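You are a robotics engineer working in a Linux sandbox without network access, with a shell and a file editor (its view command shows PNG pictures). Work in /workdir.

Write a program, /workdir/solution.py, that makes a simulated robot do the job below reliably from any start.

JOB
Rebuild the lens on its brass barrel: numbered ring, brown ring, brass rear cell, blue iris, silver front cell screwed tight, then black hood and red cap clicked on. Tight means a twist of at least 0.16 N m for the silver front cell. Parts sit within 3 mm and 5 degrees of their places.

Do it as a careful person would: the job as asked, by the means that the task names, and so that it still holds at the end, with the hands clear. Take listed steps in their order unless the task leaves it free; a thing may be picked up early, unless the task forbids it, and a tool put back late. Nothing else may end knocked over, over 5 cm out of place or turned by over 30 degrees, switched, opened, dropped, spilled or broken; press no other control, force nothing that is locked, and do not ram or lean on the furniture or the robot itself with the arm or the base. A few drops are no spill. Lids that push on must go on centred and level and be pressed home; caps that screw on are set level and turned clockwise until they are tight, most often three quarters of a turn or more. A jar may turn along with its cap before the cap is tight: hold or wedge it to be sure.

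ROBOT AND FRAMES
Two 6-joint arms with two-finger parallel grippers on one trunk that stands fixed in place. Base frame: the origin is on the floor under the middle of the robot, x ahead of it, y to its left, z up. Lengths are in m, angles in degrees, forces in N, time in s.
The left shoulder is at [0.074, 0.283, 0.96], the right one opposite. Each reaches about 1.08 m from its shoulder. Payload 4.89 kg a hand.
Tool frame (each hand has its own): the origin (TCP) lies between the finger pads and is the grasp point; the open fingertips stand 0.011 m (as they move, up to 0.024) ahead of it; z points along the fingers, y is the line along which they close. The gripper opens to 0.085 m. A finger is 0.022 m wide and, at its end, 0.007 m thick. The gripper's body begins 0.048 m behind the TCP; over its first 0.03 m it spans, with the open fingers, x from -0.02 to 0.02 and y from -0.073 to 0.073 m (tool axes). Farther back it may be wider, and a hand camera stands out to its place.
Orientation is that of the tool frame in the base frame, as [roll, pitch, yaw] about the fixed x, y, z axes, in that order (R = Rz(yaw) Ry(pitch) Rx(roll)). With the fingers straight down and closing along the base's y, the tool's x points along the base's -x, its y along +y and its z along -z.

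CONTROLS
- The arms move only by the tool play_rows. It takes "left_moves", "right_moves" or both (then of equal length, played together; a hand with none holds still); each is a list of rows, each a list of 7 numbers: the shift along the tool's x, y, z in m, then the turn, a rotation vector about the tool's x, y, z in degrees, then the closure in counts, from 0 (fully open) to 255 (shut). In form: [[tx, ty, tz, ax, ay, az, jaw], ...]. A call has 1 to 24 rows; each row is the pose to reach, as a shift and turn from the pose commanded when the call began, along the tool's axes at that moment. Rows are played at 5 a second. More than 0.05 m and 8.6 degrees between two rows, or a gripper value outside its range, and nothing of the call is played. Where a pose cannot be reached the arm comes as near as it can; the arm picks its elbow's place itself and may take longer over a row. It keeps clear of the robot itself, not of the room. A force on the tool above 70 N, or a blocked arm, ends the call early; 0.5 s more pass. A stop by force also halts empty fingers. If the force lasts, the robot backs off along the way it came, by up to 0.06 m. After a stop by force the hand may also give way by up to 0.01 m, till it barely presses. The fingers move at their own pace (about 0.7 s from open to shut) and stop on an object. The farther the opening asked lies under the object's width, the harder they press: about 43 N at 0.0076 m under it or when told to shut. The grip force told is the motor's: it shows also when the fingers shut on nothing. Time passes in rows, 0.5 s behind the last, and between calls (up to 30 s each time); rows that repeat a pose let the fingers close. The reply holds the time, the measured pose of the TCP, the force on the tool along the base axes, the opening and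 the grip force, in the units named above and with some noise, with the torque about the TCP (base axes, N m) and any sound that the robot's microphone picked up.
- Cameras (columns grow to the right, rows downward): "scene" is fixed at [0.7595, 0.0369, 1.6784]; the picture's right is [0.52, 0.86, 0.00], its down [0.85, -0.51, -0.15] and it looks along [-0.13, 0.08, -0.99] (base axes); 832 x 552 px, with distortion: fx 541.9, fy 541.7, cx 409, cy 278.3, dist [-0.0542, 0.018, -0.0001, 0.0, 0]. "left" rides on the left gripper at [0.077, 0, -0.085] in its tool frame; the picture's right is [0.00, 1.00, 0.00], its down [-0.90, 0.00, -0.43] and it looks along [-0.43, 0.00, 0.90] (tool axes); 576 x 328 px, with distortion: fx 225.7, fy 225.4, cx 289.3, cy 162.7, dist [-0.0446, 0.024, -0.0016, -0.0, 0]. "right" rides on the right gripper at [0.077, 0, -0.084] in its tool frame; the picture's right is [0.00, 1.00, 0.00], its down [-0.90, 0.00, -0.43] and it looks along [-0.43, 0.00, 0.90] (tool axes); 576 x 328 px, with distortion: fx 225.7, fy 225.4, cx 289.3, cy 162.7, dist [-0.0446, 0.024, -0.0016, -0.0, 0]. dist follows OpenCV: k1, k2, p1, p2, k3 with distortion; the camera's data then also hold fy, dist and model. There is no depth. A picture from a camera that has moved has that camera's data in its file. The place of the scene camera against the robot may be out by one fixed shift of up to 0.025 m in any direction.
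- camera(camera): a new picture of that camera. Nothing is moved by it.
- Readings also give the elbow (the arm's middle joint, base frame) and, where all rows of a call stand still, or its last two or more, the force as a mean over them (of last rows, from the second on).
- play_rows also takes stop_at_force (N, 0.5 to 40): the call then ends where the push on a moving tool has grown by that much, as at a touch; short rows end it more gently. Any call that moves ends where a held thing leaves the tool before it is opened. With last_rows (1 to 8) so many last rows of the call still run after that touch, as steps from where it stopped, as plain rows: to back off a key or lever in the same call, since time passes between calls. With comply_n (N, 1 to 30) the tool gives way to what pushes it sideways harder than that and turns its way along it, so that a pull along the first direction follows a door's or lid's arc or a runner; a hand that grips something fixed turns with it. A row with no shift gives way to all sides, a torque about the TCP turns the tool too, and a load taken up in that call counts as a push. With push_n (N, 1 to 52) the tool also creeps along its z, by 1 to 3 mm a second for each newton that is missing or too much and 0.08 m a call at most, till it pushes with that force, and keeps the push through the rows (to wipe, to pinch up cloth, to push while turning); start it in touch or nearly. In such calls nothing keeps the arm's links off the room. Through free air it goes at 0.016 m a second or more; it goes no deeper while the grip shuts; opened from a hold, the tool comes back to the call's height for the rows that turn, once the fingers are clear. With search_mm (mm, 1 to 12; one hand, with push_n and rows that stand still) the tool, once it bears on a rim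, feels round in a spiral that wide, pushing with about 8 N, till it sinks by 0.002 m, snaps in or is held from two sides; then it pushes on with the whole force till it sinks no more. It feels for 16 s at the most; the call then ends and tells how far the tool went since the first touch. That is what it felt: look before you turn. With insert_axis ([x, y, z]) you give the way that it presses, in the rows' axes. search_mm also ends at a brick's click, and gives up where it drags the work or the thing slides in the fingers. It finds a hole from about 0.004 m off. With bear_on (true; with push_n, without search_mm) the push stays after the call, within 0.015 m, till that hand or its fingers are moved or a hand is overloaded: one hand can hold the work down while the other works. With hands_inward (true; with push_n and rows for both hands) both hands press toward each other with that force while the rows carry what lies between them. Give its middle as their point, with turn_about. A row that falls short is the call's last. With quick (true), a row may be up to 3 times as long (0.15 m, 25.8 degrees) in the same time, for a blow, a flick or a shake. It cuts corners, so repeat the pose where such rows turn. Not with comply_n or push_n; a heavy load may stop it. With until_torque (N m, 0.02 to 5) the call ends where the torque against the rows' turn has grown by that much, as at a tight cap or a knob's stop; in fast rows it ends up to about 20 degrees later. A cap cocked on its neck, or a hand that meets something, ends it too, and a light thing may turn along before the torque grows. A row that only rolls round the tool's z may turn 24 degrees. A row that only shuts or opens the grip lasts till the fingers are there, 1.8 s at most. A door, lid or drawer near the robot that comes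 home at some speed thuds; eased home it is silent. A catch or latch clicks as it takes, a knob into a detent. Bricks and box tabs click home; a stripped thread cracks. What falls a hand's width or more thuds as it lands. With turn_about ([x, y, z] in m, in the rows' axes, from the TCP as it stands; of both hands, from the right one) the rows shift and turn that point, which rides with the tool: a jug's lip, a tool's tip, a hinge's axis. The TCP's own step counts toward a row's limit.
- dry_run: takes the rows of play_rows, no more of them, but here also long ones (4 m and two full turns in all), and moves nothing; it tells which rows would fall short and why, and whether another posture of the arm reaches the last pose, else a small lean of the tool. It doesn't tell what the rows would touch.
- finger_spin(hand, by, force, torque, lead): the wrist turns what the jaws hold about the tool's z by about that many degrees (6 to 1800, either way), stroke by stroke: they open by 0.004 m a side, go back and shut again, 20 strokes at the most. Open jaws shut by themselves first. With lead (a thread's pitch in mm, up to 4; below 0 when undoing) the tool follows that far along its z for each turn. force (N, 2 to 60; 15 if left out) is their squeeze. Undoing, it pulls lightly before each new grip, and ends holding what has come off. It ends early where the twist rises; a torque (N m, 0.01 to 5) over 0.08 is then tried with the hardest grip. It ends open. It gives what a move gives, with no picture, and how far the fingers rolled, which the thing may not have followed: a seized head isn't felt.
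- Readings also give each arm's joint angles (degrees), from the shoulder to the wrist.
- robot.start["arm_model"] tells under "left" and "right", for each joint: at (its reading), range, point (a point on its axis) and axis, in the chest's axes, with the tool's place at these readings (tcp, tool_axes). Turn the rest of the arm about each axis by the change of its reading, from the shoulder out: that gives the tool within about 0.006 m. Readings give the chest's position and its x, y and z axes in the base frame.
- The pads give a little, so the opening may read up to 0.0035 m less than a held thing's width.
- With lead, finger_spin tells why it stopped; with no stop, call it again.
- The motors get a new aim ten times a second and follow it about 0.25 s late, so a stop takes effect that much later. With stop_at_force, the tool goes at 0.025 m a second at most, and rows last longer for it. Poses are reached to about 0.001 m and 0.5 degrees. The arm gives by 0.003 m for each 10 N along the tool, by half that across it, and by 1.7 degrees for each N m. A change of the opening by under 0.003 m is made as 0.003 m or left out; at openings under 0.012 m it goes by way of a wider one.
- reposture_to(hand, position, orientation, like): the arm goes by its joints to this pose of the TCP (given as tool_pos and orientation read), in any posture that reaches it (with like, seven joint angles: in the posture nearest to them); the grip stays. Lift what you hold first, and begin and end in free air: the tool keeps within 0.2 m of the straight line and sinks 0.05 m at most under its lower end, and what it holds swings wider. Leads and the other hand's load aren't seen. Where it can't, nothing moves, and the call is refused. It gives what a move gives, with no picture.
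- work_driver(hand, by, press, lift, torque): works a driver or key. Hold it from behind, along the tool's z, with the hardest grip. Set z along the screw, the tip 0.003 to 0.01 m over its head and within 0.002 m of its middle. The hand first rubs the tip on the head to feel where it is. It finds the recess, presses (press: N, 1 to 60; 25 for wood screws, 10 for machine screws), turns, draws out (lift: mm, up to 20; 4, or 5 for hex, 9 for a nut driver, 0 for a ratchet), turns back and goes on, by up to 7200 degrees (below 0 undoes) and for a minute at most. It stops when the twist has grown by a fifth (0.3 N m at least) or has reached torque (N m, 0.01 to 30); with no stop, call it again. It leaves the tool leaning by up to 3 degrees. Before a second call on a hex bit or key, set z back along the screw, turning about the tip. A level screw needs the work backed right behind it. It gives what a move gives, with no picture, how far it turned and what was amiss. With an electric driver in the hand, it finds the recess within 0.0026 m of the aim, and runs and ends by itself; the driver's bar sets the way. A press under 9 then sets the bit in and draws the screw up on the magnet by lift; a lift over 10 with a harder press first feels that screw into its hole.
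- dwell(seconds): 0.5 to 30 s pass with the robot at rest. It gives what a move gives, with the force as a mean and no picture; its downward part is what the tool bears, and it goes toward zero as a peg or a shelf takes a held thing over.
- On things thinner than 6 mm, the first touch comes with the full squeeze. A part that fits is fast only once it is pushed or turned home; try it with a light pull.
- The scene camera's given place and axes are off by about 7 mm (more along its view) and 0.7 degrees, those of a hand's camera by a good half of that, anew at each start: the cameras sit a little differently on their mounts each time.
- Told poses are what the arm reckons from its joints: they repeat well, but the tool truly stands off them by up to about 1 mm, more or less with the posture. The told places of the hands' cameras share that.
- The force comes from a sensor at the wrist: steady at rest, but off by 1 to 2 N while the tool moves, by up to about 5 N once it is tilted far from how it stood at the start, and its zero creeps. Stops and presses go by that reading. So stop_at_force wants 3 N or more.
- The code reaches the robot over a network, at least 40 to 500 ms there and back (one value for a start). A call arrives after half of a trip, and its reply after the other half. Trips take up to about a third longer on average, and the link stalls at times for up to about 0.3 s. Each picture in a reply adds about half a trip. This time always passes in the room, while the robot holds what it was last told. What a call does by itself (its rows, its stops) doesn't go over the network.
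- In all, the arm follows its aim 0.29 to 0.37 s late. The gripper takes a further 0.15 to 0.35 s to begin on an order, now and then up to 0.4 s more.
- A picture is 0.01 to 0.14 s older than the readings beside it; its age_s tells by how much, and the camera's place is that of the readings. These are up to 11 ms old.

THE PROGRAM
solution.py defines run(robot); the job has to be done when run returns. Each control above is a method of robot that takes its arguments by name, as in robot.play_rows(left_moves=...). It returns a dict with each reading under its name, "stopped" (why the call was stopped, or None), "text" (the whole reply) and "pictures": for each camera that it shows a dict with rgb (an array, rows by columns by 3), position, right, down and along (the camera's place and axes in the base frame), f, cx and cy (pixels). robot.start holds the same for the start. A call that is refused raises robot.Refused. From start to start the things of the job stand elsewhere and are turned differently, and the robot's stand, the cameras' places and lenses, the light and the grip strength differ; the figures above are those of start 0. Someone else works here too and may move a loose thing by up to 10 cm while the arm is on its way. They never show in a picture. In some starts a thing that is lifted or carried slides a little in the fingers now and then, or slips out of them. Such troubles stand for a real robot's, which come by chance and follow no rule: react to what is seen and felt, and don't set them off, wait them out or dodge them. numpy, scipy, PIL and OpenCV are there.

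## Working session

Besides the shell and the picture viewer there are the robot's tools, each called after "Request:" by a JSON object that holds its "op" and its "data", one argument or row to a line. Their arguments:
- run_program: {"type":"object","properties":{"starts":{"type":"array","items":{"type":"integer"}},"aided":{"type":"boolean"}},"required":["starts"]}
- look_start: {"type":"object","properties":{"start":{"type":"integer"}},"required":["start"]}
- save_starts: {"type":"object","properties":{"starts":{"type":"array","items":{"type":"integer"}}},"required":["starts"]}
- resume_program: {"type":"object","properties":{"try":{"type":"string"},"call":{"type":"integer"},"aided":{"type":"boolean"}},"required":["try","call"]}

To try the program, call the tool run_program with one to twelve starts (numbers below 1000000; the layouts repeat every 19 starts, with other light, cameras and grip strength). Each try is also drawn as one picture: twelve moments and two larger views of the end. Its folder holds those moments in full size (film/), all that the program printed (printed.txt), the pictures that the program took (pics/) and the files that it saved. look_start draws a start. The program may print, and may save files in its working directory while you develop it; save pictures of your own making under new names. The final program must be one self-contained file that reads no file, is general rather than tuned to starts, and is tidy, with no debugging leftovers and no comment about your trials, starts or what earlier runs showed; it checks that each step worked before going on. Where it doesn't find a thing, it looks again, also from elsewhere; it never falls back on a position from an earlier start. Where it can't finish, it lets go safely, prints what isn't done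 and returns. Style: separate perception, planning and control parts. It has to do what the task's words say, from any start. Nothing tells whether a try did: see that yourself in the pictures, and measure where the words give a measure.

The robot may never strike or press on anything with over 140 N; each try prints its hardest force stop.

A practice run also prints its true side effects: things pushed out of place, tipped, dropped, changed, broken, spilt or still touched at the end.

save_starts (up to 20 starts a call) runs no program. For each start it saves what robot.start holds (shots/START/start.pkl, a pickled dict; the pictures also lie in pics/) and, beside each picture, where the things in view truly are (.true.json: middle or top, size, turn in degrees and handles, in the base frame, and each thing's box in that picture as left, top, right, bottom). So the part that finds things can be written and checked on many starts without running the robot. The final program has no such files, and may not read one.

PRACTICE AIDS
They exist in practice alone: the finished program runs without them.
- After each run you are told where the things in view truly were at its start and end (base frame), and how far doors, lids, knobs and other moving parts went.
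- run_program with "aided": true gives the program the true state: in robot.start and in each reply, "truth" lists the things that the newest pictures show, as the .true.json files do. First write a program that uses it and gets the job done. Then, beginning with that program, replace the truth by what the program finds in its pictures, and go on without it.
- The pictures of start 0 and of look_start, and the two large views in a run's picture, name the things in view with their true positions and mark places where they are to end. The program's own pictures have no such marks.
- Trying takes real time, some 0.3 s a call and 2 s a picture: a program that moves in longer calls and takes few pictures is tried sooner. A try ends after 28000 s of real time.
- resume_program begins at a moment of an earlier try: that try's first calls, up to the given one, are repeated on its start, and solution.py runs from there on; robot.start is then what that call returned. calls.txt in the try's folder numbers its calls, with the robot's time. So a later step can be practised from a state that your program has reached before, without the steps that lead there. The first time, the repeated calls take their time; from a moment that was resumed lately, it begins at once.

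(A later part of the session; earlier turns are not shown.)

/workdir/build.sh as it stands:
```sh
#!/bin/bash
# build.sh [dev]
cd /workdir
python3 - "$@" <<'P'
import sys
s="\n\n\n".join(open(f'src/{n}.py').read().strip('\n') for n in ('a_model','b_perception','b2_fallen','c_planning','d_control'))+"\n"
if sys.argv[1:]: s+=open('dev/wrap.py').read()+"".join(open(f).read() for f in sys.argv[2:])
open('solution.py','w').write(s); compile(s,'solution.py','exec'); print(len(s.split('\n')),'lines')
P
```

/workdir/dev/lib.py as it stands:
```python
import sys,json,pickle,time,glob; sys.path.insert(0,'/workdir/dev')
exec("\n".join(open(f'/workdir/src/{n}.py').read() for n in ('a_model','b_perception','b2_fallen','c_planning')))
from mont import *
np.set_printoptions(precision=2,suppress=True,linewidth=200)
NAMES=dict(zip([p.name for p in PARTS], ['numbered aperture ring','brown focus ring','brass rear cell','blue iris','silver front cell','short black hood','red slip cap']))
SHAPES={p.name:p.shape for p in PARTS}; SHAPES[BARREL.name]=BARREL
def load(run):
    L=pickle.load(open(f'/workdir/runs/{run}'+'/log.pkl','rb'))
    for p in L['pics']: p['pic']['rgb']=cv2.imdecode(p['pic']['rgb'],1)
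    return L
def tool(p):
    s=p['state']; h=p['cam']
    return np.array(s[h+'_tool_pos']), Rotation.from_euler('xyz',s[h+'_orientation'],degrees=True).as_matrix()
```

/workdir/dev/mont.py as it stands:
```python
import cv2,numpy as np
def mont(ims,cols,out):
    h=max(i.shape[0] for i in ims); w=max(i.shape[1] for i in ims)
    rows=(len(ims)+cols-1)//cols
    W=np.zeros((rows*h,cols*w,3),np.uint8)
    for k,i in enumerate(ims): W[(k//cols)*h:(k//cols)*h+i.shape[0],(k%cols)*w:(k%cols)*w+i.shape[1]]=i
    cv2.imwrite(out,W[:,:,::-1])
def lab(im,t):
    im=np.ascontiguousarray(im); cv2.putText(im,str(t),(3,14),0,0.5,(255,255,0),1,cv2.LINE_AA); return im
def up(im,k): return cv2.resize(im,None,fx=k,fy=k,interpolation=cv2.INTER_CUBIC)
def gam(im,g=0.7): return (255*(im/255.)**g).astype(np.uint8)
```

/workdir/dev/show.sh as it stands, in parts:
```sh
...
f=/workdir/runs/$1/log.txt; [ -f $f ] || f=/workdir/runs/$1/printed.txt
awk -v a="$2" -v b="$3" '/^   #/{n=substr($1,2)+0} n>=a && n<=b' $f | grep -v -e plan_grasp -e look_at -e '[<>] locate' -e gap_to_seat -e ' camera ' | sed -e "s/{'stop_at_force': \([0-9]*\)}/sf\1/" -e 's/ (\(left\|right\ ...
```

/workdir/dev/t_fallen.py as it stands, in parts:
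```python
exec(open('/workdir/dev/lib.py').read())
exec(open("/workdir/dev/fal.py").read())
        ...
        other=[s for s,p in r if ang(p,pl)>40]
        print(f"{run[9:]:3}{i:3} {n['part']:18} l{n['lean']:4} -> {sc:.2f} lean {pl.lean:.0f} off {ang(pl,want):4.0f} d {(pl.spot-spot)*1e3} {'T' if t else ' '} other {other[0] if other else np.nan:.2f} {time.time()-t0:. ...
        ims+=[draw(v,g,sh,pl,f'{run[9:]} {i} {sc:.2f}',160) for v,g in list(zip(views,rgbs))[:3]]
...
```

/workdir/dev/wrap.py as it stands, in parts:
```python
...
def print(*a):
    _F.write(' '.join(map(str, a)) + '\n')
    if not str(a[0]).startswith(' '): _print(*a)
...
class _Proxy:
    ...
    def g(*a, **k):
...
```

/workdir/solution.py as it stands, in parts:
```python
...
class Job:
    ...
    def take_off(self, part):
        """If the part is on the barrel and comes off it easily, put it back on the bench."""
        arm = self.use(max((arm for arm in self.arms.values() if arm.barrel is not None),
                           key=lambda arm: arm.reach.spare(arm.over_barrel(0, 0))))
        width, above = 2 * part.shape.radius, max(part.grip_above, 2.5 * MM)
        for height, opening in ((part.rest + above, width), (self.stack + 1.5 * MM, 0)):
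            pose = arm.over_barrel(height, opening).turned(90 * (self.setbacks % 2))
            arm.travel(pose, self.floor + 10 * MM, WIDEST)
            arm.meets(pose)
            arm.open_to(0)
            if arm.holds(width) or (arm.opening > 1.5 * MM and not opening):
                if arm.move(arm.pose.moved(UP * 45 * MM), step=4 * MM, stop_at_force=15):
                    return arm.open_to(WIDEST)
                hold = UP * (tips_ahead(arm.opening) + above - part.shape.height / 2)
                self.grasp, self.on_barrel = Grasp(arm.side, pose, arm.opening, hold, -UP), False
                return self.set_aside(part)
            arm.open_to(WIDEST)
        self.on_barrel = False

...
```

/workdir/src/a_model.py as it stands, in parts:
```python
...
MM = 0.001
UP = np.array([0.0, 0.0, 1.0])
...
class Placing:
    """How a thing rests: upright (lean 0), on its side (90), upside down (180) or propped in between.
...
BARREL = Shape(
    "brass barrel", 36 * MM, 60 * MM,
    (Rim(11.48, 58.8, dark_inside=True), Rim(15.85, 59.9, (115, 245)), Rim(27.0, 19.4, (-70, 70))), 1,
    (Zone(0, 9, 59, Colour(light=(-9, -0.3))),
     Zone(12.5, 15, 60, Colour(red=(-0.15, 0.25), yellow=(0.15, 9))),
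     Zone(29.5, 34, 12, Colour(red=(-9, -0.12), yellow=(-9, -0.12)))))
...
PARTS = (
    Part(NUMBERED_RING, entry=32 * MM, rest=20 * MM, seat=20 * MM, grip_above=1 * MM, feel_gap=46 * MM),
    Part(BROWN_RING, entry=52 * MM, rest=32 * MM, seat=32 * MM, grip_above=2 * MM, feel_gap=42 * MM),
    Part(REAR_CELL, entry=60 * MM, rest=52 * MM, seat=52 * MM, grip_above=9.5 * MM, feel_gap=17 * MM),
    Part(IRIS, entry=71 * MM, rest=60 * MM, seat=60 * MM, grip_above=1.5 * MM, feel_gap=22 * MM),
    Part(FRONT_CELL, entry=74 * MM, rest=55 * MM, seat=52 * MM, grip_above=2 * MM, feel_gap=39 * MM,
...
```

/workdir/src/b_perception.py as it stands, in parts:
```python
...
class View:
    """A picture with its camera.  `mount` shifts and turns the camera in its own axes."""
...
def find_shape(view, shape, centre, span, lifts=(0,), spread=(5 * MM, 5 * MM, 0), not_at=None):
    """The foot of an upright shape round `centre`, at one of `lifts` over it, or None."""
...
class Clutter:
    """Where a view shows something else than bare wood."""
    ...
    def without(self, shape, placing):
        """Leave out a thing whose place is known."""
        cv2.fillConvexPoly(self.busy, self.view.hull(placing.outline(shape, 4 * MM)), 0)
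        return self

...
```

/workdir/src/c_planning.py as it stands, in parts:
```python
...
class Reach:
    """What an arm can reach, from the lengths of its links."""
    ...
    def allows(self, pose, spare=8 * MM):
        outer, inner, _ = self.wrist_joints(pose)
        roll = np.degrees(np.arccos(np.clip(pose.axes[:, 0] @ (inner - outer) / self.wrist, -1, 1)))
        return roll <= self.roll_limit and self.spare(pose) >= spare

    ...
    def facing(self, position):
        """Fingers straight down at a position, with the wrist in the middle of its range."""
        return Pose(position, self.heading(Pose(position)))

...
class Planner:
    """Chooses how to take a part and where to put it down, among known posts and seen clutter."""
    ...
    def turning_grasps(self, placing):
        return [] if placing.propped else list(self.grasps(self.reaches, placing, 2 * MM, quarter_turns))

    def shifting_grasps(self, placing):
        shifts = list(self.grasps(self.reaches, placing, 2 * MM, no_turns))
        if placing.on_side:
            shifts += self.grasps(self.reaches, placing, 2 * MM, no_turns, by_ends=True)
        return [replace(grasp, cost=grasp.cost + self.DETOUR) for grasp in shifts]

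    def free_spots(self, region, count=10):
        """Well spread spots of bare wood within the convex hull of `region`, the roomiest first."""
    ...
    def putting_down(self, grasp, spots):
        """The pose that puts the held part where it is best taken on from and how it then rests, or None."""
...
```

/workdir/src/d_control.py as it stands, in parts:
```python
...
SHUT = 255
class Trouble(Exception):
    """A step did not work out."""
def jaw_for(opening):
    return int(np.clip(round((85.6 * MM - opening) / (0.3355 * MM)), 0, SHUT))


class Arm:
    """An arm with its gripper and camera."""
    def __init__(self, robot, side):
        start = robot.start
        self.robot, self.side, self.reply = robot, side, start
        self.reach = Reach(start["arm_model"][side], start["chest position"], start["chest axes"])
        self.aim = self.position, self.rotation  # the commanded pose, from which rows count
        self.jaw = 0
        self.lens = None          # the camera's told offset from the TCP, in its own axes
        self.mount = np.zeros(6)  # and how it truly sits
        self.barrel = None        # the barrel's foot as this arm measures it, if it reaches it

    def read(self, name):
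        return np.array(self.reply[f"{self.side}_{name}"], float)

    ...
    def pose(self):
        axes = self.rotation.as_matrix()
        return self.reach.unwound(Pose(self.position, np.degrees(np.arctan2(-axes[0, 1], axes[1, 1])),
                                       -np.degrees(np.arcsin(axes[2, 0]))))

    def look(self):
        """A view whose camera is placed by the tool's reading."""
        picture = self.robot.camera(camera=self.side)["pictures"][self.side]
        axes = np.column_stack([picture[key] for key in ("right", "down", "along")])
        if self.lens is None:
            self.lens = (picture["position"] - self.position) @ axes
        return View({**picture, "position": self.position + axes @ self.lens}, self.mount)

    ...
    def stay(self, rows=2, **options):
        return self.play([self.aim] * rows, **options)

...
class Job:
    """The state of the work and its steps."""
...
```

```bash
cd /workdir && sed -i 's/arm.travel(pose, self.floor + 10 \* MM, WIDEST)/arm.travel(pose, self.floor + 30 * MM, WIDEST)/' src/d_control.py && cat dev/t_plan.py && cat > dev/inject.py <<'E'

# stress test: let go of the carried part now and then
_RATE = 0.6
_ONLY = None
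import zlib as _z
_state = dict(rng=None, plan=None, seen={})
_set_on = Job.set_on
def _so(self, part):
    st = _state
    if st['rng'] is None: st['rng'] = np.random.default_rng(_z.crc32(self.robot.start['pictures']['scene']['rgb'].tobytes()))
    k = st['seen'][part.name] = st['seen'].get(part.name, 0) + 1
    st['plan'] = None
    if k == 1 and (_ONLY is None or part.name in _ONLY) and st['rng'].random() < _RATE:
        st['plan'] = ['lift', 'carry', 'carry', 'end'][st['rng'].integers(4)]
    try: return _set_on(self, part)
    finally: st['plan'] = None
Job.set_on = _so
_play = Arm.play
def _pl(self, aims, **options):
    st = _state; shift = aims[-1][0] - self.aim[0]
    kind = 'lift' if shift[2] > 0.03 else 'carry' if np.hypot(*shift[:2]) > 0.03 else None
    if kind and st['plan'] and kind == {'end': 'carry'}.get(st['plan'], st['plan']):
        k = len(aims) - int(st['rng'].integers(0, 3)) if st['plan'] == 'end' else int(st['rng'].integers(1, len(aims)))
        print('INJECT', st['plan'], k, len(aims)); st['plan'] = None
        _play(self, aims[:k], **options)
        self.jaw = jaw_for(self.opening + 4 * MM); _play(self, aims[k:k + 2] or aims[-1:])
        self.jaw = SHUT; self.stay()
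        raise Trouble('it slipped out of the fingers (injected)')
    return _play(self, aims, **options)
Arm.play = _pl
E
cat > dev/t_plan.py <<'E'
exec(open('/workdir/dev/lib.py').read())
for st in map(int,sys.argv[1:]):
    S=pickle.load(open(f'/workdir/shots/{st}/start.pkl','rb'))
    view=View(S['pictures']['scene']); b=find_shape(view,BARREL,np.array([.75,0,.74]),0.5)
    reaches={s:Reach(S['arm_model'][s],S['chest position'],S['chest axes']) for s in ('left','right')}
    fitters=[s for s,r in reaches.items() if r.allows(r.facing(b+UP*0.15),spare=12*MM)]
    cl=Clutter(view); places={}
    for p in PARTS:
        f=find_shape(view,p.shape,b,0.45,not_at=b)
        if f is not None: places[p]=Placing(f); cl.without(p.shape,places[p])
    known=np.array([b]+[p.spot for p in places.values()])
    for part in (PARTS[2],PARTS[3],PARTS[5]):
        posts=np.array([(*b[:2],.028,.8),(*b[:2],.038,.752)]+[(*pl.spot[:2],o.shape.radius,.74+o.shape.height) for o,pl in places.items() if o is not part])
        P=Planner(part,reaches,fitters,posts,cl,.74)
        t0=time.time(); spots=P.free_spots(known)
        near=b+np.array([-1,0,0])*(0.036+part.shape.radius)
        for pl in (Placing(near,90,90),Placing(near,20,0),Placing(near,160,0),Placing(near,180,0),Placing(places.get(part,Placing(near)).spot,90,33)):
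            t0=time.time(); g=sorted(P.turning_grasps(pl)+P.shifting_grasps(pl),key=lambda g:g.cost)[0]; r=P.putting_down(g,spots)
            print(st,part.name,pl.lean,pl.yaw,'->',g.side,f'yaw {g.pose.yaw:.0f} tilt {g.pose.tilt} end {g.end_tilt} w {g.width*1e3:.0f} c {g.cost:.1f}',g.hold*1e3,r and (r[1].spot*1e3,r[1].lean,round(r[1].yaw),round(r[0].yaw)),f'{time.time()-t0:.1f}s')
E
python3 dev/t_plan.py 0 9
```

```text
exec(open('/workdir/dev/lib.py').read())
for s in map(int,sys.argv[1:]):
    st=pickle.load(open(f'/workdir/shots/{s}/start.pkl','rb'))
    v=View(st['pictures']['scene'])
    b=find_shape(v,BARREL,np.array([0.75,0,0.74]),0.5).foot
    places={p:find_shape(v,p.shape,b,0.45,not_at=b) for p in PARTS}
    places={p:Placing(q.foot) for p,q in places.items() if q}
    cl=Clutter(v)
    for p,q in places.items(): cl.without(p.shape,q)
    reaches={k:Reach(st['arm_model'][k],st['chest position'],st['chest axes']) for k in ('left','right')}
    fitters=[k for k,r in reaches.items() if r.allows(r.facing(b+UP*.15),0.012)]
    for part in (PARTS[0],PARTS[2]):
        posts=np.array([(b[0],b[1],0.028,b[2]+0.06),(b[0],b[1],0.038,b[2]+0.012)]+[(*f.spot[:2],p.shape.radius,b[2]+p.shape.height) for p,f in places.items() if p is not part])
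        P=Planner(part,reaches,fitters,posts,cl,b[2]); t0=time.time()
        spots=P.free_spots(np.array([b]+[q.spot for q in places.values()]))
        pl=replace(places[part],lean=180)
        print(s,part.name,len(spots),'spots',round(time.time()-t0,1))
        for _ in range(5):
            t0=time.time()
            if P.fitting_grasps(pl): break
            for g in sorted(P.turning_grasps(pl)+P.shifting_grasps(pl),key=lambda g:g.cost)[:12]:
                goal=P.putting_down(g,spots)
                if goal: break
            else: print('   none'); break
            pl=goal[1]; r=reaches[g.side]
            print('   ',g.side,'pick yaw %.0f(%.0f) tilt %d cost %.1f hold'%(g.pose.yaw,g.pose.yaw-r.heading(g.pose),g.pose.tilt,g.cost),g.hold*1e3,'-> put',pl.spot*1e3,'yaw %.0f(%.0f) tilt %d cost %.1f lean %d'%(goal[0].yaw,goal[0].yaw-r.heading(goal[0]),goal[0].tilt,P.cost(g.side,goal[0]),pl.lean),'%.1fs'%(time.time()-t0))
0 brass rear cell 90 90 -> left yaw 0 tilt -5 end -5 w 19 c 7.8 [-4.    0.   15.53] (array([669.61, 176.31, 740.  ]), 90, 45, -45) 3.1s
0 brass rear cell 20 0 -> left yaw 0 tilt -10 end -10 w 22 c 7.5 [-5.    0.   17.46] (array([669.61, 176.31, 740.  ]), 0, -15, -15) 0.8s
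0 brass rear cell 160 0 -> left yaw 0 tilt -10 end -10 w 22 c 7.5 [-5.    0.   17.46] (array([669.61, 176.31, 740.  ]), 180, -15, -15) 1.9s
0 brass rear cell 180 0 -> left yaw 0 tilt 40 end -50 w 22 c 3.7 [ 0.    0.   23.46] (array([669.61, 176.31, 740.  ]), 90, -90, -90) 3.6s
0 brass rear cell 90 33 -> right yaw 33 tilt 20 end -50 w 22 c 0.5 [-2.    0.   19.21] (array([669.61, 176.31, 740.  ]), 0, -105, -105) 0.4s
0 blue iris 90 90 -> left yaw 0 tilt -15 end -15 w 14 c 6.5 [-6.    0.   20.89] (array([669.61, 176.31, 740.  ]), 90, 45, -45) 3.3s
0 blue iris 20 0 -> left yaw 0 tilt -10 end -10 w 31 c 6.3 [-5.    0.   19.39] (array([669.61, 176.31, 740.  ]), 0, -15, -15) 1.0s
0 blue iris 160 0 -> left yaw 0 tilt -10 end -10 w 31 c 6.3 [-5.    0.   19.39] (array([669.61, 176.31, 740.  ]), 180, -15, -15) 2.8s
0 blue iris 180 0 -> left yaw 0 tilt 40 end -50 w 31 c 3.5 [ 5.    0.   21.89] (array([669.61, 176.31, 740.  ]), 90, -90, -90) 4.2s
0 blue iris 90 33 -> right yaw 33 tilt 20 end -50 w 31 c 0.4 [-3.    0.   17.64] (array([639.61, 166.31, 740.  ]), 0, -45, -45) 0.7s
0 black hood 90 90 -> left yaw 0 tilt 0 end 0 w 24 c 4.2 [ 0.    0.   31.17] (array([659.61, 156.31, 740.  ]), 90, 45, -45) 4.0s
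0 black hood 20 0 -> right yaw 15 tilt 0 end 0 w 55 c 5.3 [0.   0.   9.95] (array([659.61, 156.31, 740.  ]), 0, 15, 30) 1.0s
0 black hood 160 0 -> right yaw 15 tilt 0 end 0 w 55 c 5.3 [0.   0.   9.95] (array([659.61, 156.31, 740.  ]), 180, 15, 30) 1.9s
0 black hood 180 0 -> left yaw -15 tilt 40 end -50 w 55 c 2.3 [ 4.   0.  12.7] (array([659.61, 156.31, 740.  ]), 90, -90, -90) 3.1s
0 black hood 90 33 -> right yaw 33 tilt 20 end -50 w 55 c 0.6 [ 0.   0.  12.2] (array([659.61, 156.31, 740.  ]), 0, -90, -90) 0.5s
9 brass rear cell 90 90 -> left yaw 0 tilt -15 end -15 w 19 c 7.5 [-5.    0.   16.28] (array([557.63,  -9.98, 740.  ]), 90, -15, -105) 2.7s
9 brass rear cell 20 0 -> left yaw 0 tilt -10 end -10 w 22 c 7.3 [-5.    0.   17.46] (array([557.63,  50.02, 740.  ]), 0, 15, 15) 1.1s
9 brass rear cell 160 0 -> left yaw 0 tilt -10 end -10 w 22 c 7.3 [-5.    0.   17.46] (array([557.63,  50.02, 740.  ]), 180, 15, 15) 1.8s
9 brass rear cell 180 0 -> left yaw -165 tilt -50 end 40 w 22 c 3.5 [-2.    0.   23.21] (array([537.63,  80.02, 740.  ]), 90, 45, -135) 3.3s
9 brass rear cell 90 33 -> right yaw 33 tilt 20 end -50 w 22 c 0.9 [-2.    0.   19.21] (array([ 847.63, -129.98,  740.  ]), 0, 165, 165) 0.6s
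9 blue iris 90 90 -> left yaw 0 tilt -15 end -15 w 14 c 6.5 [-6.    0.   20.89] (array([507.63, 120.02, 740.  ]), 90, 45, -45) 3.1s
9 blue iris 20 0 -> left yaw 0 tilt -10 end -10 w 31 c 6.4 [-5.    0.   19.39] (array([507.63, 120.02, 740.  ]), 0, 30, 30) 1.3s
9 blue iris 160 0 -> left yaw 0 tilt -10 end -10 w 31 c 6.4 [-5.    0.   19.39] (array([537.63,  80.02, 740.  ]), 180, 30, 30) 1.9s
9 blue iris 180 0 -> left yaw -165 tilt -50 end 40 w 31 c 3.4 [-7.    0.   20.89] (array([507.63, 120.02, 740.  ]), 90, -90, 90) 3.3s
9 blue iris 90 33 -> right yaw 33 tilt 20 end -50 w 31 c 0.2 [-3.    0.   17.64] (array([507.63, 120.02, 740.  ]), 0, -105, -105) 0.5s
9 black hood 90 90 -> left yaw 0 tilt 0 end 0 w 24 c 4.1 [ 0.    0.   31.17] (array([547.63,  70.02, 740.  ]), 90, 45, -45) 2.3s
9 black hood 20 0 -> left yaw 0 tilt 0 end 0 w 55 c 4.2 [0.   0.   9.95] (array([677.63, -89.98, 740.  ]), 0, -30, -30) 1.2s
9 black hood 160 0 -> left yaw 0 tilt 0 end 0 w 55 c 4.2 [0.   0.   9.95] (array([677.63, -89.98, 740.  ]), 180, -30, -30) 2.1s
9 black hood 180 0 -> right yaw 180 tilt -50 end 40 w 55 c 1.4 [-4.    0.   12.95] (array([677.63, -89.98, 740.  ]), 90, -165, 15) 3.5s
9 black hood 90 33 -> right yaw 33 tilt 20 end -50 w 55 c 0.2 [ 0.   0.  12.2] (array([677.63, -89.98, 740.  ]), 0, -15, -15) 0.7s
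```

```bash
cd /workdir && ./build.sh dev dev/inject.py
```

```text
1602 lines
```

Request:
{"op": "run_program", "data": {
  "starts": [1,5,9,16,18,21],
  "aided": true
}}

```text
start 1: the program ran to its end; ended at 970 s after 418 calls; force stops 0; side effects: none; picture: runs/015_start1/film.png
truly, at the start (base frame, m): numbered aperture ring middle [0.702, -0.058, 0.746], turned -81.0 degrees; brown focus ring middle [0.851, -0.035, 0.75], turned -42.0 degrees; brass rear cell middle [0.916, -0.138, 0.749], turned 142.0 degrees; blue iris middle [0.546, 0.102, 0.747], turned -64.0 degrees; silver front cell middle [0.646, 0.194, 0.755], turned 142.0 degrees; short black hood middle [0.76, -0.129, 0.752], turned -50.0 degrees; red slip cap middle [0.687, 0.122, 0.746], turned -31.0 degrees; drying dish middle [0.799, 0.262, 0.761], turned -45.0 degrees; silica gel jar lid middle [0.926, 0.403, 0.84], turned -30.0 degrees
truly, at the end (base frame, m): numbered aperture ring middle [0.785, 0.043, 0.766], turned 101.0 degrees; brown focus ring middle [0.785, 0.042, 0.782], turned 107.0 degrees; silver front cell middle [0.785, 0.042, 0.81], turned 97.0 degrees; short black hood middle [0.76, -0.129, 0.752], turned -50.0 degrees; red slip cap middle [0.687, 0.122, 0.746], turned -31.0 degrees
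truly, parts that move: lens cleaner pump head slides from 0 (shut) to 5 (open) mm: -0 at the start, -0 to -0 on the way, -0 at the end; bench scale tare button slides from 0 (shut) to 2 (open) mm: -0 at the start, -0 to -0 on the way, -0 at the end
INJECT end 6 6
numbered ring: it slipped out of the fingers (injected)
numbered ring: it is no longer where it was seen
numbered ring: it was not found on the bench
INJECT carry 4 12
brown ring: it slipped out of the fingers (injected)
INJECT carry 2 10
blue iris: it slipped out of the fingers (injected)
INJECT carry 7 9
silver front cell: it slipped out of the fingers (injected)
silver front cell: a finger met something
silver front cell: a finger met something
silver front cell: a finger met something
silver front cell: a finger met something
silver front cell: it is no longer where it was seen
silver front cell: it is no longer where it was seen
silver front cell: it is no longer where it was seen
Not done: silver front cell, black hood, red cap

start 5: the program ran to its end; ended at 565 s after 275 calls; force stops 0; side effects: none; picture: runs/015_start5/film.png
truly, at the start (base frame, m): numbered aperture ring middle [0.57, -0.013, 0.746], turned -59.0 degrees; brown focus ring middle [0.637, -0.11, 0.75], turned -66.0 degrees; brass rear cell middle [0.769, -0.123, 0.749], turned -81.0 degrees; blue iris middle [0.491, 0.023, 0.747], turned -72.0 degrees; silver front cell middle [0.562, 0.116, 0.755], turned -29.0 degrees; short black hood middle [0.807, -0.185, 0.752], turned -36.0 degrees; red slip cap middle [0.629, 0.053, 0.746], turned -50.0 degrees; drying dish middle [0.728, 0.191, 0.761], turned -45.0 degrees; silica gel jar lid middle [0.855, 0.333, 0.84], turned -30.0 degrees
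truly, at the end (base frame, m): numbered aperture ring middle [0.715, -0.028, 0.766], turned -68.0 degrees; brown focus ring middle [0.714, -0.028, 0.782], turned -94.0 degrees; brass rear cell middle [0.714, -0.028, 0.801], turned -31.0 degrees; silver front cell middle [0.714, -0.028, 0.807], turned -95.0 degrees; short black hood middle [0.714, -0.028, 0.827], turned -29.0 degrees; red slip cap middle [0.714, -0.028, 0.836], turned -44.0 degrees
INJECT carry 1 9
brown ring: it slipped out of the fingers (injected)
black hood: it slipped out of the fingers
The lens is rebuilt.

start 9: the program ran to its end; ended at 768 s after 316 calls; force stops 0; side effects: gel dish was pushed out of place; picture: runs/015_start9/film.png
truly, at the start (base frame, m): numbered aperture ring middle [0.484, 0.058, 0.746], turned 27.0 degrees; brown focus ring middle [0.783, -0.042, 0.75], turned -40.0 degrees; brass rear cell middle [0.876, -0.135, 0.749], turned 35.0 degrees; blue iris middle [0.479, 0.157, 0.747], turned 136.0 degrees; silver front cell middle [0.528, 0.222, 0.755], turned -55.0 degrees; short black hood middle [0.652, -0.062, 0.752], turned 76.0 degrees; red slip cap middle [0.591, 0.138, 0.746], turned -55.0 degrees; silica gel jar lid middle [0.785, 0.403, 0.84], turned -30.0 degrees; silica gel jar middle [0.785, 0.403, 0.792], turned -30.0 degrees; drying dish middle [0.658, 0.262, 0.761], turned -45.0 degrees; lens cleaner pump head middle [0.976, 0.24, 0.875], slid to -0.0 (shut 0.0, open 0.005)
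truly, at the end (base frame, m): numbered aperture ring middle [0.643, 0.043, 0.766], turned 99.0 degrees; brown focus ring middle [0.643, 0.042, 0.782], turned -147.0 degrees; blue iris middle [0.644, 0.042, 0.807], turned 104.0 degrees; silver front cell middle [0.514, 0.231, 0.755], turned -37.0 degrees; short black hood middle [0.652, -0.062, 0.752], turned 76.0 degrees; red slip cap middle [0.588, 0.126, 0.746], turned -51.0 degrees; silica gel jar lid middle [0.785, 0.403, 0.84], turned -30.0 degrees; drying dish middle [0.587, 0.2, 0.761], turned -105.0 degrees; silica gel jar middle [0.785, 0.403, 0.792], turned -30.0 degrees
truly, parts that move: lens cleaner pump head slides from 0 (shut) to 5 (open) mm: -0 at the start, -0 to -0 on the way, -0 at the end; grey filter case lid turns from 0 (shut) to 125 (open) degrees: -0 at the start, -0 to -0 on the way, -0 at the end; bench scale tare button slides from 0 (shut) to 2 (open) mm: -0 at the start, -0 to -0 on the way, -0 at the end
INJECT end 5 7
numbered ring: it slipped out of the fingers (injected)
INJECT carry 10 17
brown ring: it slipped out of the fingers (injected)
INJECT lift 1 5
silver front cell: it slipped out of the fingers (injected)
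silver front cell: the fingers did not close on it
silver front cell: it is no longer where it was seen
silver front cell: the fingers did not close on it
silver front cell: the fingers did not close on it
silver front cell: a finger met something
silver front cell: a finger met something
silver front cell: a finger met something
Not done: silver front cell, black hood, red cap

start 16: the program ran to its end; ended at 1703 s after 661 calls; force stops 0; side effects: none; picture: runs/015_start16/film.png
truly, at the start (base frame, m): numbered aperture ring middle [0.713, -0.06, 0.746], turned -77.0 degrees; brown focus ring middle [0.942, -0.066, 0.75], turned 138.0 degrees; brass rear cell middle [0.836, -0.226, 0.749], turned 160.0 degrees; blue iris middle [0.585, 0.042, 0.747], turned -36.0 degrees; silver front cell middle [0.637, 0.183, 0.755], turned -25.0 degrees; short black hood middle [0.805, -0.143, 0.752], turned -40.0 degrees; red slip cap middle [0.751, 0.146, 0.746], turned -54.0 degrees; silica gel jar lid middle [0.926, 0.403, 0.84], turned -30.0 degrees; drying dish middle [0.799, 0.262, 0.761], turned -45.0 degrees; silica gel jar middle [0.926, 0.403, 0.792], turned -30.0 degrees
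truly, at the end (base frame, m): numbered aperture ring middle [0.785, 0.042, 0.766], turned -40.0 degrees; brown focus ring middle [0.785, 0.043, 0.782], turned 103.0 degrees; blue iris middle [0.784, 0.043, 0.807], turned -19.0 degrees; silver front cell middle [0.785, 0.042, 0.807], turned 8.0 degrees; short black hood middle [0.913, -0.006, 0.767], turned 55.0 degrees; red slip cap middle [0.751, 0.146, 0.746], turned -54.0 degrees
truly, parts that move: lens cleaner pump head slides from 0 (shut) to 5 (open) mm: -0 at the start, -0 to -0 on the way, -0 at the end; grey filter case lid turns from 0 (shut) to 125 (open) degrees: -0 at the start, -0 to -0 on the way, -0 at the end
numbered ring: it is no longer where it was seen
INJECT carry 3 6
numbered ring: it slipped out of the fingers
INJECT lift 1 4
brown ring: it slipped out of the fingers (injected)
INJECT end 9 11
brass rear cell: it slipped out of the fingers (injected)
brass rear cell: it was not found on the bench
INJECT lift 1 5
blue iris: it slipped out of the fingers (injected)
INJECT carry 5 8
black hood: it slipped out of the fingers (injected)
black hood: it was not found on the bench
black hood: it was not found on the bench
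black hood: it was not found on the bench
black hood: it was not found on the bench
black hood: it was not found on the bench
black hood: it was not found on the bench
black hood: it was not found on the bench
Not done: black hood, red cap

start 18: the program ran to its end; ended at 1072 s after 387 calls; force stops 0; side effects: none; picture: runs/015_start18/film.png
truly, at the start (base frame, m): numbered aperture ring middle [0.718, 0.119, 0.746], turned -71.0 degrees; brown focus ring middle [0.78, 0.01, 0.75], turned 150.0 degrees; brass rear cell middle [0.847, -0.082, 0.749], turned -148.0 degrees; blue iris middle [0.612, 0.139, 0.747], turned -58.0 degrees; silver front cell middle [0.728, 0.247, 0.755], turned -36.0 degrees; short black hood middle [0.967, 0.035, 0.752], turned -66.0 degrees; red slip cap middle [0.8, 0.203, 0.746], turned 36.0 degrees; drying dish middle [0.87, 0.332, 0.761], turned -45.0 degrees; silica gel jar lid middle [0.997, 0.474, 0.84], turned -30.0 degrees
truly, at the end (base frame, m): numbered aperture ring middle [0.856, 0.113, 0.766], turned -39.0 degrees; brown focus ring middle [0.856, 0.113, 0.782], turned 153.0 degrees; silver front cell middle [0.856, 0.113, 0.807], turned 5.0 degrees; short black hood middle [0.856, 0.113, 0.827], turned 162.0 degrees; red slip cap middle [0.856, 0.113, 0.836], turned -137.0 degrees
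truly, parts that move: lens cleaner pump head slides from 0 (shut) to 5 (open) mm: -0 at the start, -0 to -0 on the way, -0 at the end; bench scale tare button slides from 0 (shut) to 2 (open) mm: -0 at the start, -0 to -0 on the way, -0 at the end
INJECT lift 5 6
red cap: it slipped out of the fingers (injected)
red cap: a finger met something
red cap: a finger met something
The lens is rebuilt.

start 21: the program ran to its end; ended at 1130 s after 433 calls; force stops 0; side effects: none; picture: runs/015_start21/film.png
truly, at the start (base frame, m): numbered aperture ring middle [0.637, 0.022, 0.746], turned -38.0 degrees; brown focus ring middle [0.875, -0.043, 0.75], turned 65.0 degrees; brass rear cell middle [0.879, -0.158, 0.749], turned -40.0 degrees; blue iris middle [0.575, 0.09, 0.747], turned -21.0 degrees; silver front cell middle [0.644, 0.203, 0.755], turned -44.0 degrees; short black hood middle [0.745, -0.108, 0.752], turned -45.0 degrees; red slip cap middle [0.759, 0.144, 0.746], turned 151.0 degrees; drying dish middle [0.799, 0.262, 0.761], turned -45.0 degrees
truly, at the end (base frame, m): numbered aperture ring middle [0.785, 0.043, 0.766], turned -29.0 degrees; brown focus ring middle [0.785, 0.042, 0.782], turned -50.0 degrees; silver front cell middle [0.785, 0.042, 0.807], turned -100.0 degrees; short black hood middle [0.785, 0.042, 0.827], turned 40.0 degrees; red slip cap middle [0.785, 0.042, 0.836], turned 176.0 degrees
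truly, parts that move: lens cleaner pump head slides from 0 (shut) to 5 (open) mm: -0 at the start, -0 to -0 on the way, -0 at the end; bench scale tare button slides from 0 (shut) to 2 (open) mm: -0 at the start, -0 to -0 on the way, -0 at the end
INJECT carry 1 7
brown ring: it slipped out of the fingers (injected)
brass rear cell: it is no longer where it was seen
INJECT lift 1 4
brass rear cell: it slipped out of the fingers (injected)
INJECT carry 3 9
silver front cell: it slipped out of the fingers (injected)
INJECT end 7 7
black hood: it slipped out of the fingers (injected)
black hood: it was not found on the bench
The lens is rebuilt.
```

```bash
cd /workdir && cat > dev/srch.sh <<'E'
#!/bin/bash
# srch.sh RUN PATTERN [N]: search-related lines for a part
grep -e '< news' -e '< find_placing' -e 'rated' -e '^[a-zA-Z]' -e '> pick' -e '> put_down' -e '> take_off' -e '> search' -e '< find_shape' -e 'camera' /workdir/runs/$1/log.txt | grep -v 'find_shape (brass barrel' | awk -v p="$2" 'index($0,p)&&/slipped|INJ|longer|seat|go on/{f=1} f' | sed -e 's/, /,/g' -e 's/ (0\.[0-9]s)//' -e 's/View,//' -e 's/\([0-9]\.[0-9]\)[0-9]*\([],]\)/\1\2/g' | awk '/camera/{printf "%s%s ", substr($3,1,1),$5; next}{print}' | head -${3:-30} | cut -c1-${4:-250}
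E
chmod +x dev/srch.sh; dev/srch.sh 015_start9 "front cell" 16; echo; dev/srch.sh 015_start1 "front cell" 12; echo; dev/srch.sh 015_start16 "black hood" 12; echo;  dev/srch.sh 015_start1 "numbered" 22
```

```text
silver front cell: it slipped out of the fingers (injected)
 > search (silver front cell)
s44  < news (silver front cell) = ([661.3,274.3,740.1],[813.3,458.3,740.1],[1081.3,-59.6,740.1])   TRUTH [0.5,0.2,0.7] z [0.7,0.7] tilt 0
l45 l46 l47  < find_placing (silver front cell,[661.3,274.3,740.1]) = L([657.9,276.2,740.1] l147 y78) (6.4s)   TRUTH [0.5,0.2,0.7] z [0.7,0.7] tilt 0
   rated l147y78:0.60 l148y62:0.59 l31y259:0.44 l163y60:0.44 l162y72:0.43
 > pick (silver front cell,G(left P([657.9,276.2,774.2] y-30 t0) w52 hold [0.0,0.0,7.2] ax [-0.1,-0.5,0.8] end 0 c4.4))
l48  < find_placing (silver front cell,[657.9,276.2,740.1]) = L([655.1,282.2,740.1] l149 y75)   TRUTH [0.5,0.2,0.7] z [0.7,0.7] tilt 0
   rated l149y75:0.23
silver front cell: the fingers did not close on it
 > search (silver front cell)
s49  < news (silver front cell) = ([635.3,258.3,740.1],[813.3,458.3,740.1],[1081.3,-59.6,740.1])   TRUTH [0.5,0.2,0.7] z [0.7,0.7] tilt 0
l50 l51 l52  < find_placing (silver front cell,[635.3,258.3,740.1]) = L([635.0,256.0,740.1] l148 y81) (7.0s)   TRUTH [0.5,0.2,0.7] z [0.7,0.7] tilt 0
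   rated l148y81:0.31 l148y65:0.31 l162y98:0.27 l162y116:0.25 l180y-4:0.23
 > pick (silver front cell,G(left P([635.0,256.0,774.1] y-30 t0) w52 hold [0.0,0.0,7.2] ax [-0.1,-0.5,0.8] end 0 c4.3))
l53  < find_placing (silver front cell,[635.0,256.0,740.1]) = None   TRUTH [0.5,0.2,0.7] z [0.7,0.7] tilt 0
   rated l151y78:0.11

silver front cell: it slipped out of the fingers (injected)
 > search (silver front cell)
s67  < news (silver front cell) = ([808.8,90.1,740.5],[804.8,294.1,740.5],[940.8,464.1,740.5])   TRUTH [0.7,0.0,0.8] z [0.7,0.8] tilt 0
r68 r69 r70  < find_placing (silver front cell,[808.8,90.1,740.5]) = None (7.0s)   TRUTH [0.7,0.0,0.8] z [0.7,0.8] tilt 0
   rated l14y292:-0.58 l0y3:-0.62 l12y311:-0.63 l28y317:-0.64 l29y298:-0.68
r71 r72 r73  < find_placing (silver front cell,[645.8,194.1,740.5]) = None (5.9s)   TRUTH [0.7,0.0,0.8] z [0.7,0.8] tilt 0
   rated l15y298:-0.71 l30y340:-0.72 l14y319:-0.73 l28y321:-0.73 l90y112:-0.78
l74 l75 l76  < find_placing (silver front cell,[804.8,294.1,740.5]) = L([797.2,278.1,740.5] l147 y79) (6.0s)   TRUTH [0.7,0.0,0.8] z [0.7,0.8] tilt 0
   rated l147y79:0.47 l147y61:0.47 l165y79:0.37 l161y57:0.29 l180y-1:0.29
 > pick (silver front cell,G(left P([794.4,279.8,775.5] y-30 t-5) w52 hold [-4.0,0.0,7.7] ax [-0.2,-0.5,0.8] end -5 c4.3))
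l77  < find_placing (silver front cell,[797.2,278.1,740.5]) = L([790.1,276.4,740.5] l148 y77)   TRUTH [0.7,0.0,0.8] z [0.7,0.8] tilt 0
   rated l148y77:0.25

black hood: it slipped out of the fingers (injected)
 > search (black hood)
s78  < news (black hood) = ([920.6,-1.8,740.2],[782.6,82.1,740.2],[412.6,144.1,740.2])   TRUTH [0.9,-0.0,0.7] z [0.7,0.8] tilt 108
r79 r80 r81  < find_placing (black hood,[920.6,-1.8,740.2]) = None (5.2s)   TRUTH [0.9,-0.0,0.7] z [0.7,0.8] tilt 108
   rated l90y162:-0.15 l90y165:-0.16 l90y151:-0.26 l90y145:-0.32 l146y-4:-0.40
r82 r83 r84  < find_placing (black hood,[803.0,-142.5,740.2]) = None (5.2s)   TRUTH [0.9,-0.0,0.7] z [0.7,0.8] tilt 108
   rated l90y225:-0.76 l90y227:-0.78 l90y45:-0.81 l90y35:-0.83 l180y-5:-0.99
r85 r86 r87  < find_placing (black hood,[782.6,82.1,740.2]) = None (4.7s)   TRUTH [0.9,-0.0,0.7] z [0.7,0.8] tilt 108
   rated l90y191:-0.56 l150y319:-0.58 l90y231:-0.59 l90y199:-0.60 l90y224:-0.62
r88 r89 r90  < find_placing (black hood,[412.6,144.1,740.2]) = None (5.5s)   TRUTH [0.9,-0.0,0.7] z [0.7,0.8] tilt 108
   rated l90y27:-0.45 l90y50:-0.46 l90y31:-0.48 l90y38:-0.55 l150y224:-0.68
black hood: it was not found on the bench

numbered ring: it slipped out of the fingers (injected)
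 > search (numbered ring)
s17  < news (numbered ring) = ([804.8,292.1,740.5],[1134.8,258.1,740.5],[336.8,56.1,740.5])   TRUTH [0.7,0.0,0.7] z [0.7,0.7] tilt 0
l18 l19 l20  < find_placing (numbered ring,[804.8,292.1,740.5]) = L([803.0,279.0,740.5] l35 y239) (2.7s)   TRUTH [0.7,0.0,0.7] z [0.7,0.7] tilt 0
   rated l35y239:0.40 l34y260:0.40 l90y79:0.17 l90y71:0.16 l90y255:0.15
 > pick (numbered ring,G(left P([803.0,279.0,777.0] y-30 t0) w56 hold [0.0,0.0,15.6] ax [-0.0,0.5,-0.8] end 0 c4.6))
l21  < find_placing (numbered ring,[803.0,279.0,740.5]) = None   TRUTH [0.7,0.0,0.7] z [0.7,0.7] tilt 0
   rated l34y244:-0.07
numbered ring: it is no longer where it was seen
 > search (numbered ring)
s22  < news (numbered ring) = ([804.8,296.1,740.5],[1134.8,258.1,740.5],[940.8,464.1,740.5])   TRUTH [0.7,0.0,0.7] z [0.7,0.7] tilt 0
l23 l24 l25  < find_placing (numbered ring,[804.8,296.1,740.5]) = None (2.8s)   TRUTH [0.7,0.0,0.7] z [0.7,0.7] tilt 0
   rated l33y245:0.15 l32y263:0.14 l90y263:0.02 l90y80:0.02 l90y255:-0.02
l26 l27 l28  < find_placing (numbered ring,[803.0,279.0,740.5]) = None (2.6s)   TRUTH [0.7,0.0,0.7] z [0.7,0.7] tilt 0
   rated l32y260:0.20 l32y247:0.17 l19y285:0.08 l90y256:0.02 l90y74:0.01
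l29 l30 l31  < find_placing (numbered ring,[1134.8,258.1,740.5]) = None (2.8s)   TRUTH [0.7,0.0,0.7] z [0.7,0.7] tilt 0
   rated l90y51:-0.34 l90y232:-0.53 l33y183:-0.54 l29y155:-0.61 l90y244:-0.62
l32 l33 l34  < find_placing (numbered ring,[940.8,464.1,740.5]) = None (2.9s)   TRUTH [0.7,0.0,0.7] z [0.7,0.7] tilt 0
   rated l90y352:-0.43 l90y169:-0.43 l0y13:-0.49 l28y326:-0.50 l14y340:-0.51
numbered ring: it was not found on the bench
 > take_off (numbered ring)
 > put_down (numbered ring,P([786.2,157.8,762.7] y-30 t0),L([786.2,157.8,740.5] l0 y-30))
```

```bash
cd /workdir && python3 - <<'E'
exec(open('dev/lib.py').read())
A=load('015_start9'); B=load('015_start1'); C=load('015_start16')
def sc(L,i):
    return cv2.resize(L['pics'][i]['pic']['rgb'][120:448,250:826],(576,328))
ims=[lab(sc(A,44),'9 s44'),lab(A['pics'][45]['pic']['rgb'],'9 45'),lab(A['pics'][46]['pic']['rgb'],'9 46'),
     lab(sc(C,78),'16 s78'),lab(C['pics'][79]['pic']['rgb'],'16 79'),lab(C['pics'][80]['pic']['rgb'],'16 80')]
mont(ims,3,'/tmp/m.png')
for L,i,n in ((A,44,'front'),(C,78,'hood')):
    print([t for t in L['pics'][i]['truth'] if n in t['name']])
print([ (t['name'],t['centre'],t.get('size')) for t in A['pics'][44]['truth']])
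E
```

```text
[{'name': 'silver front cell', 'centre': [0.528, 0.222, 0.755], 'size': [0.052, 0.052, 0.03], 'yaw': -58.0, 'tilt': 0, 'foot_top_z': [0.74, 0.77]}]
[{'name': 'short black hood', 'centre': [0.913, -0.006, 0.767], 'size': [0.055, 0.055, 0.024], 'yaw': 55.0, 'tilt': 108, 'foot_top_z': [0.728, 0.807]}]
[('numbered aperture ring', [0.643, 0.043, 0.766], [0.056, 0.056, 0.012]), ('brown focus ring', [0.643, 0.042, 0.782], [0.056, 0.056, 0.02]), ('blue iris', [0.644, 0.042, 0.807], [0.031, 0.031, 0.014]), ('silver front cell', [0.528, 0.222, 0.755], [0.052, 0.052, 0.03]), ('short black hood', [0.652, -0.062, 0.752], [0.055, 0.055, 0.024]), ('red slip cap', [0.591, 0.138, 0.746], [0.056, 0.056, 0.012]), ('silica gel jar lid', [0.785, 0.403, 0.84], [0.078, 0.078, 0.014]), ('drying dish', [0.658, 0.262, 0.761], [0.096, 0.094, 0.042]), ('silica gel jar', [0.785, 0.403, 0.792], [0.08, 0.08, 0.104])]
```

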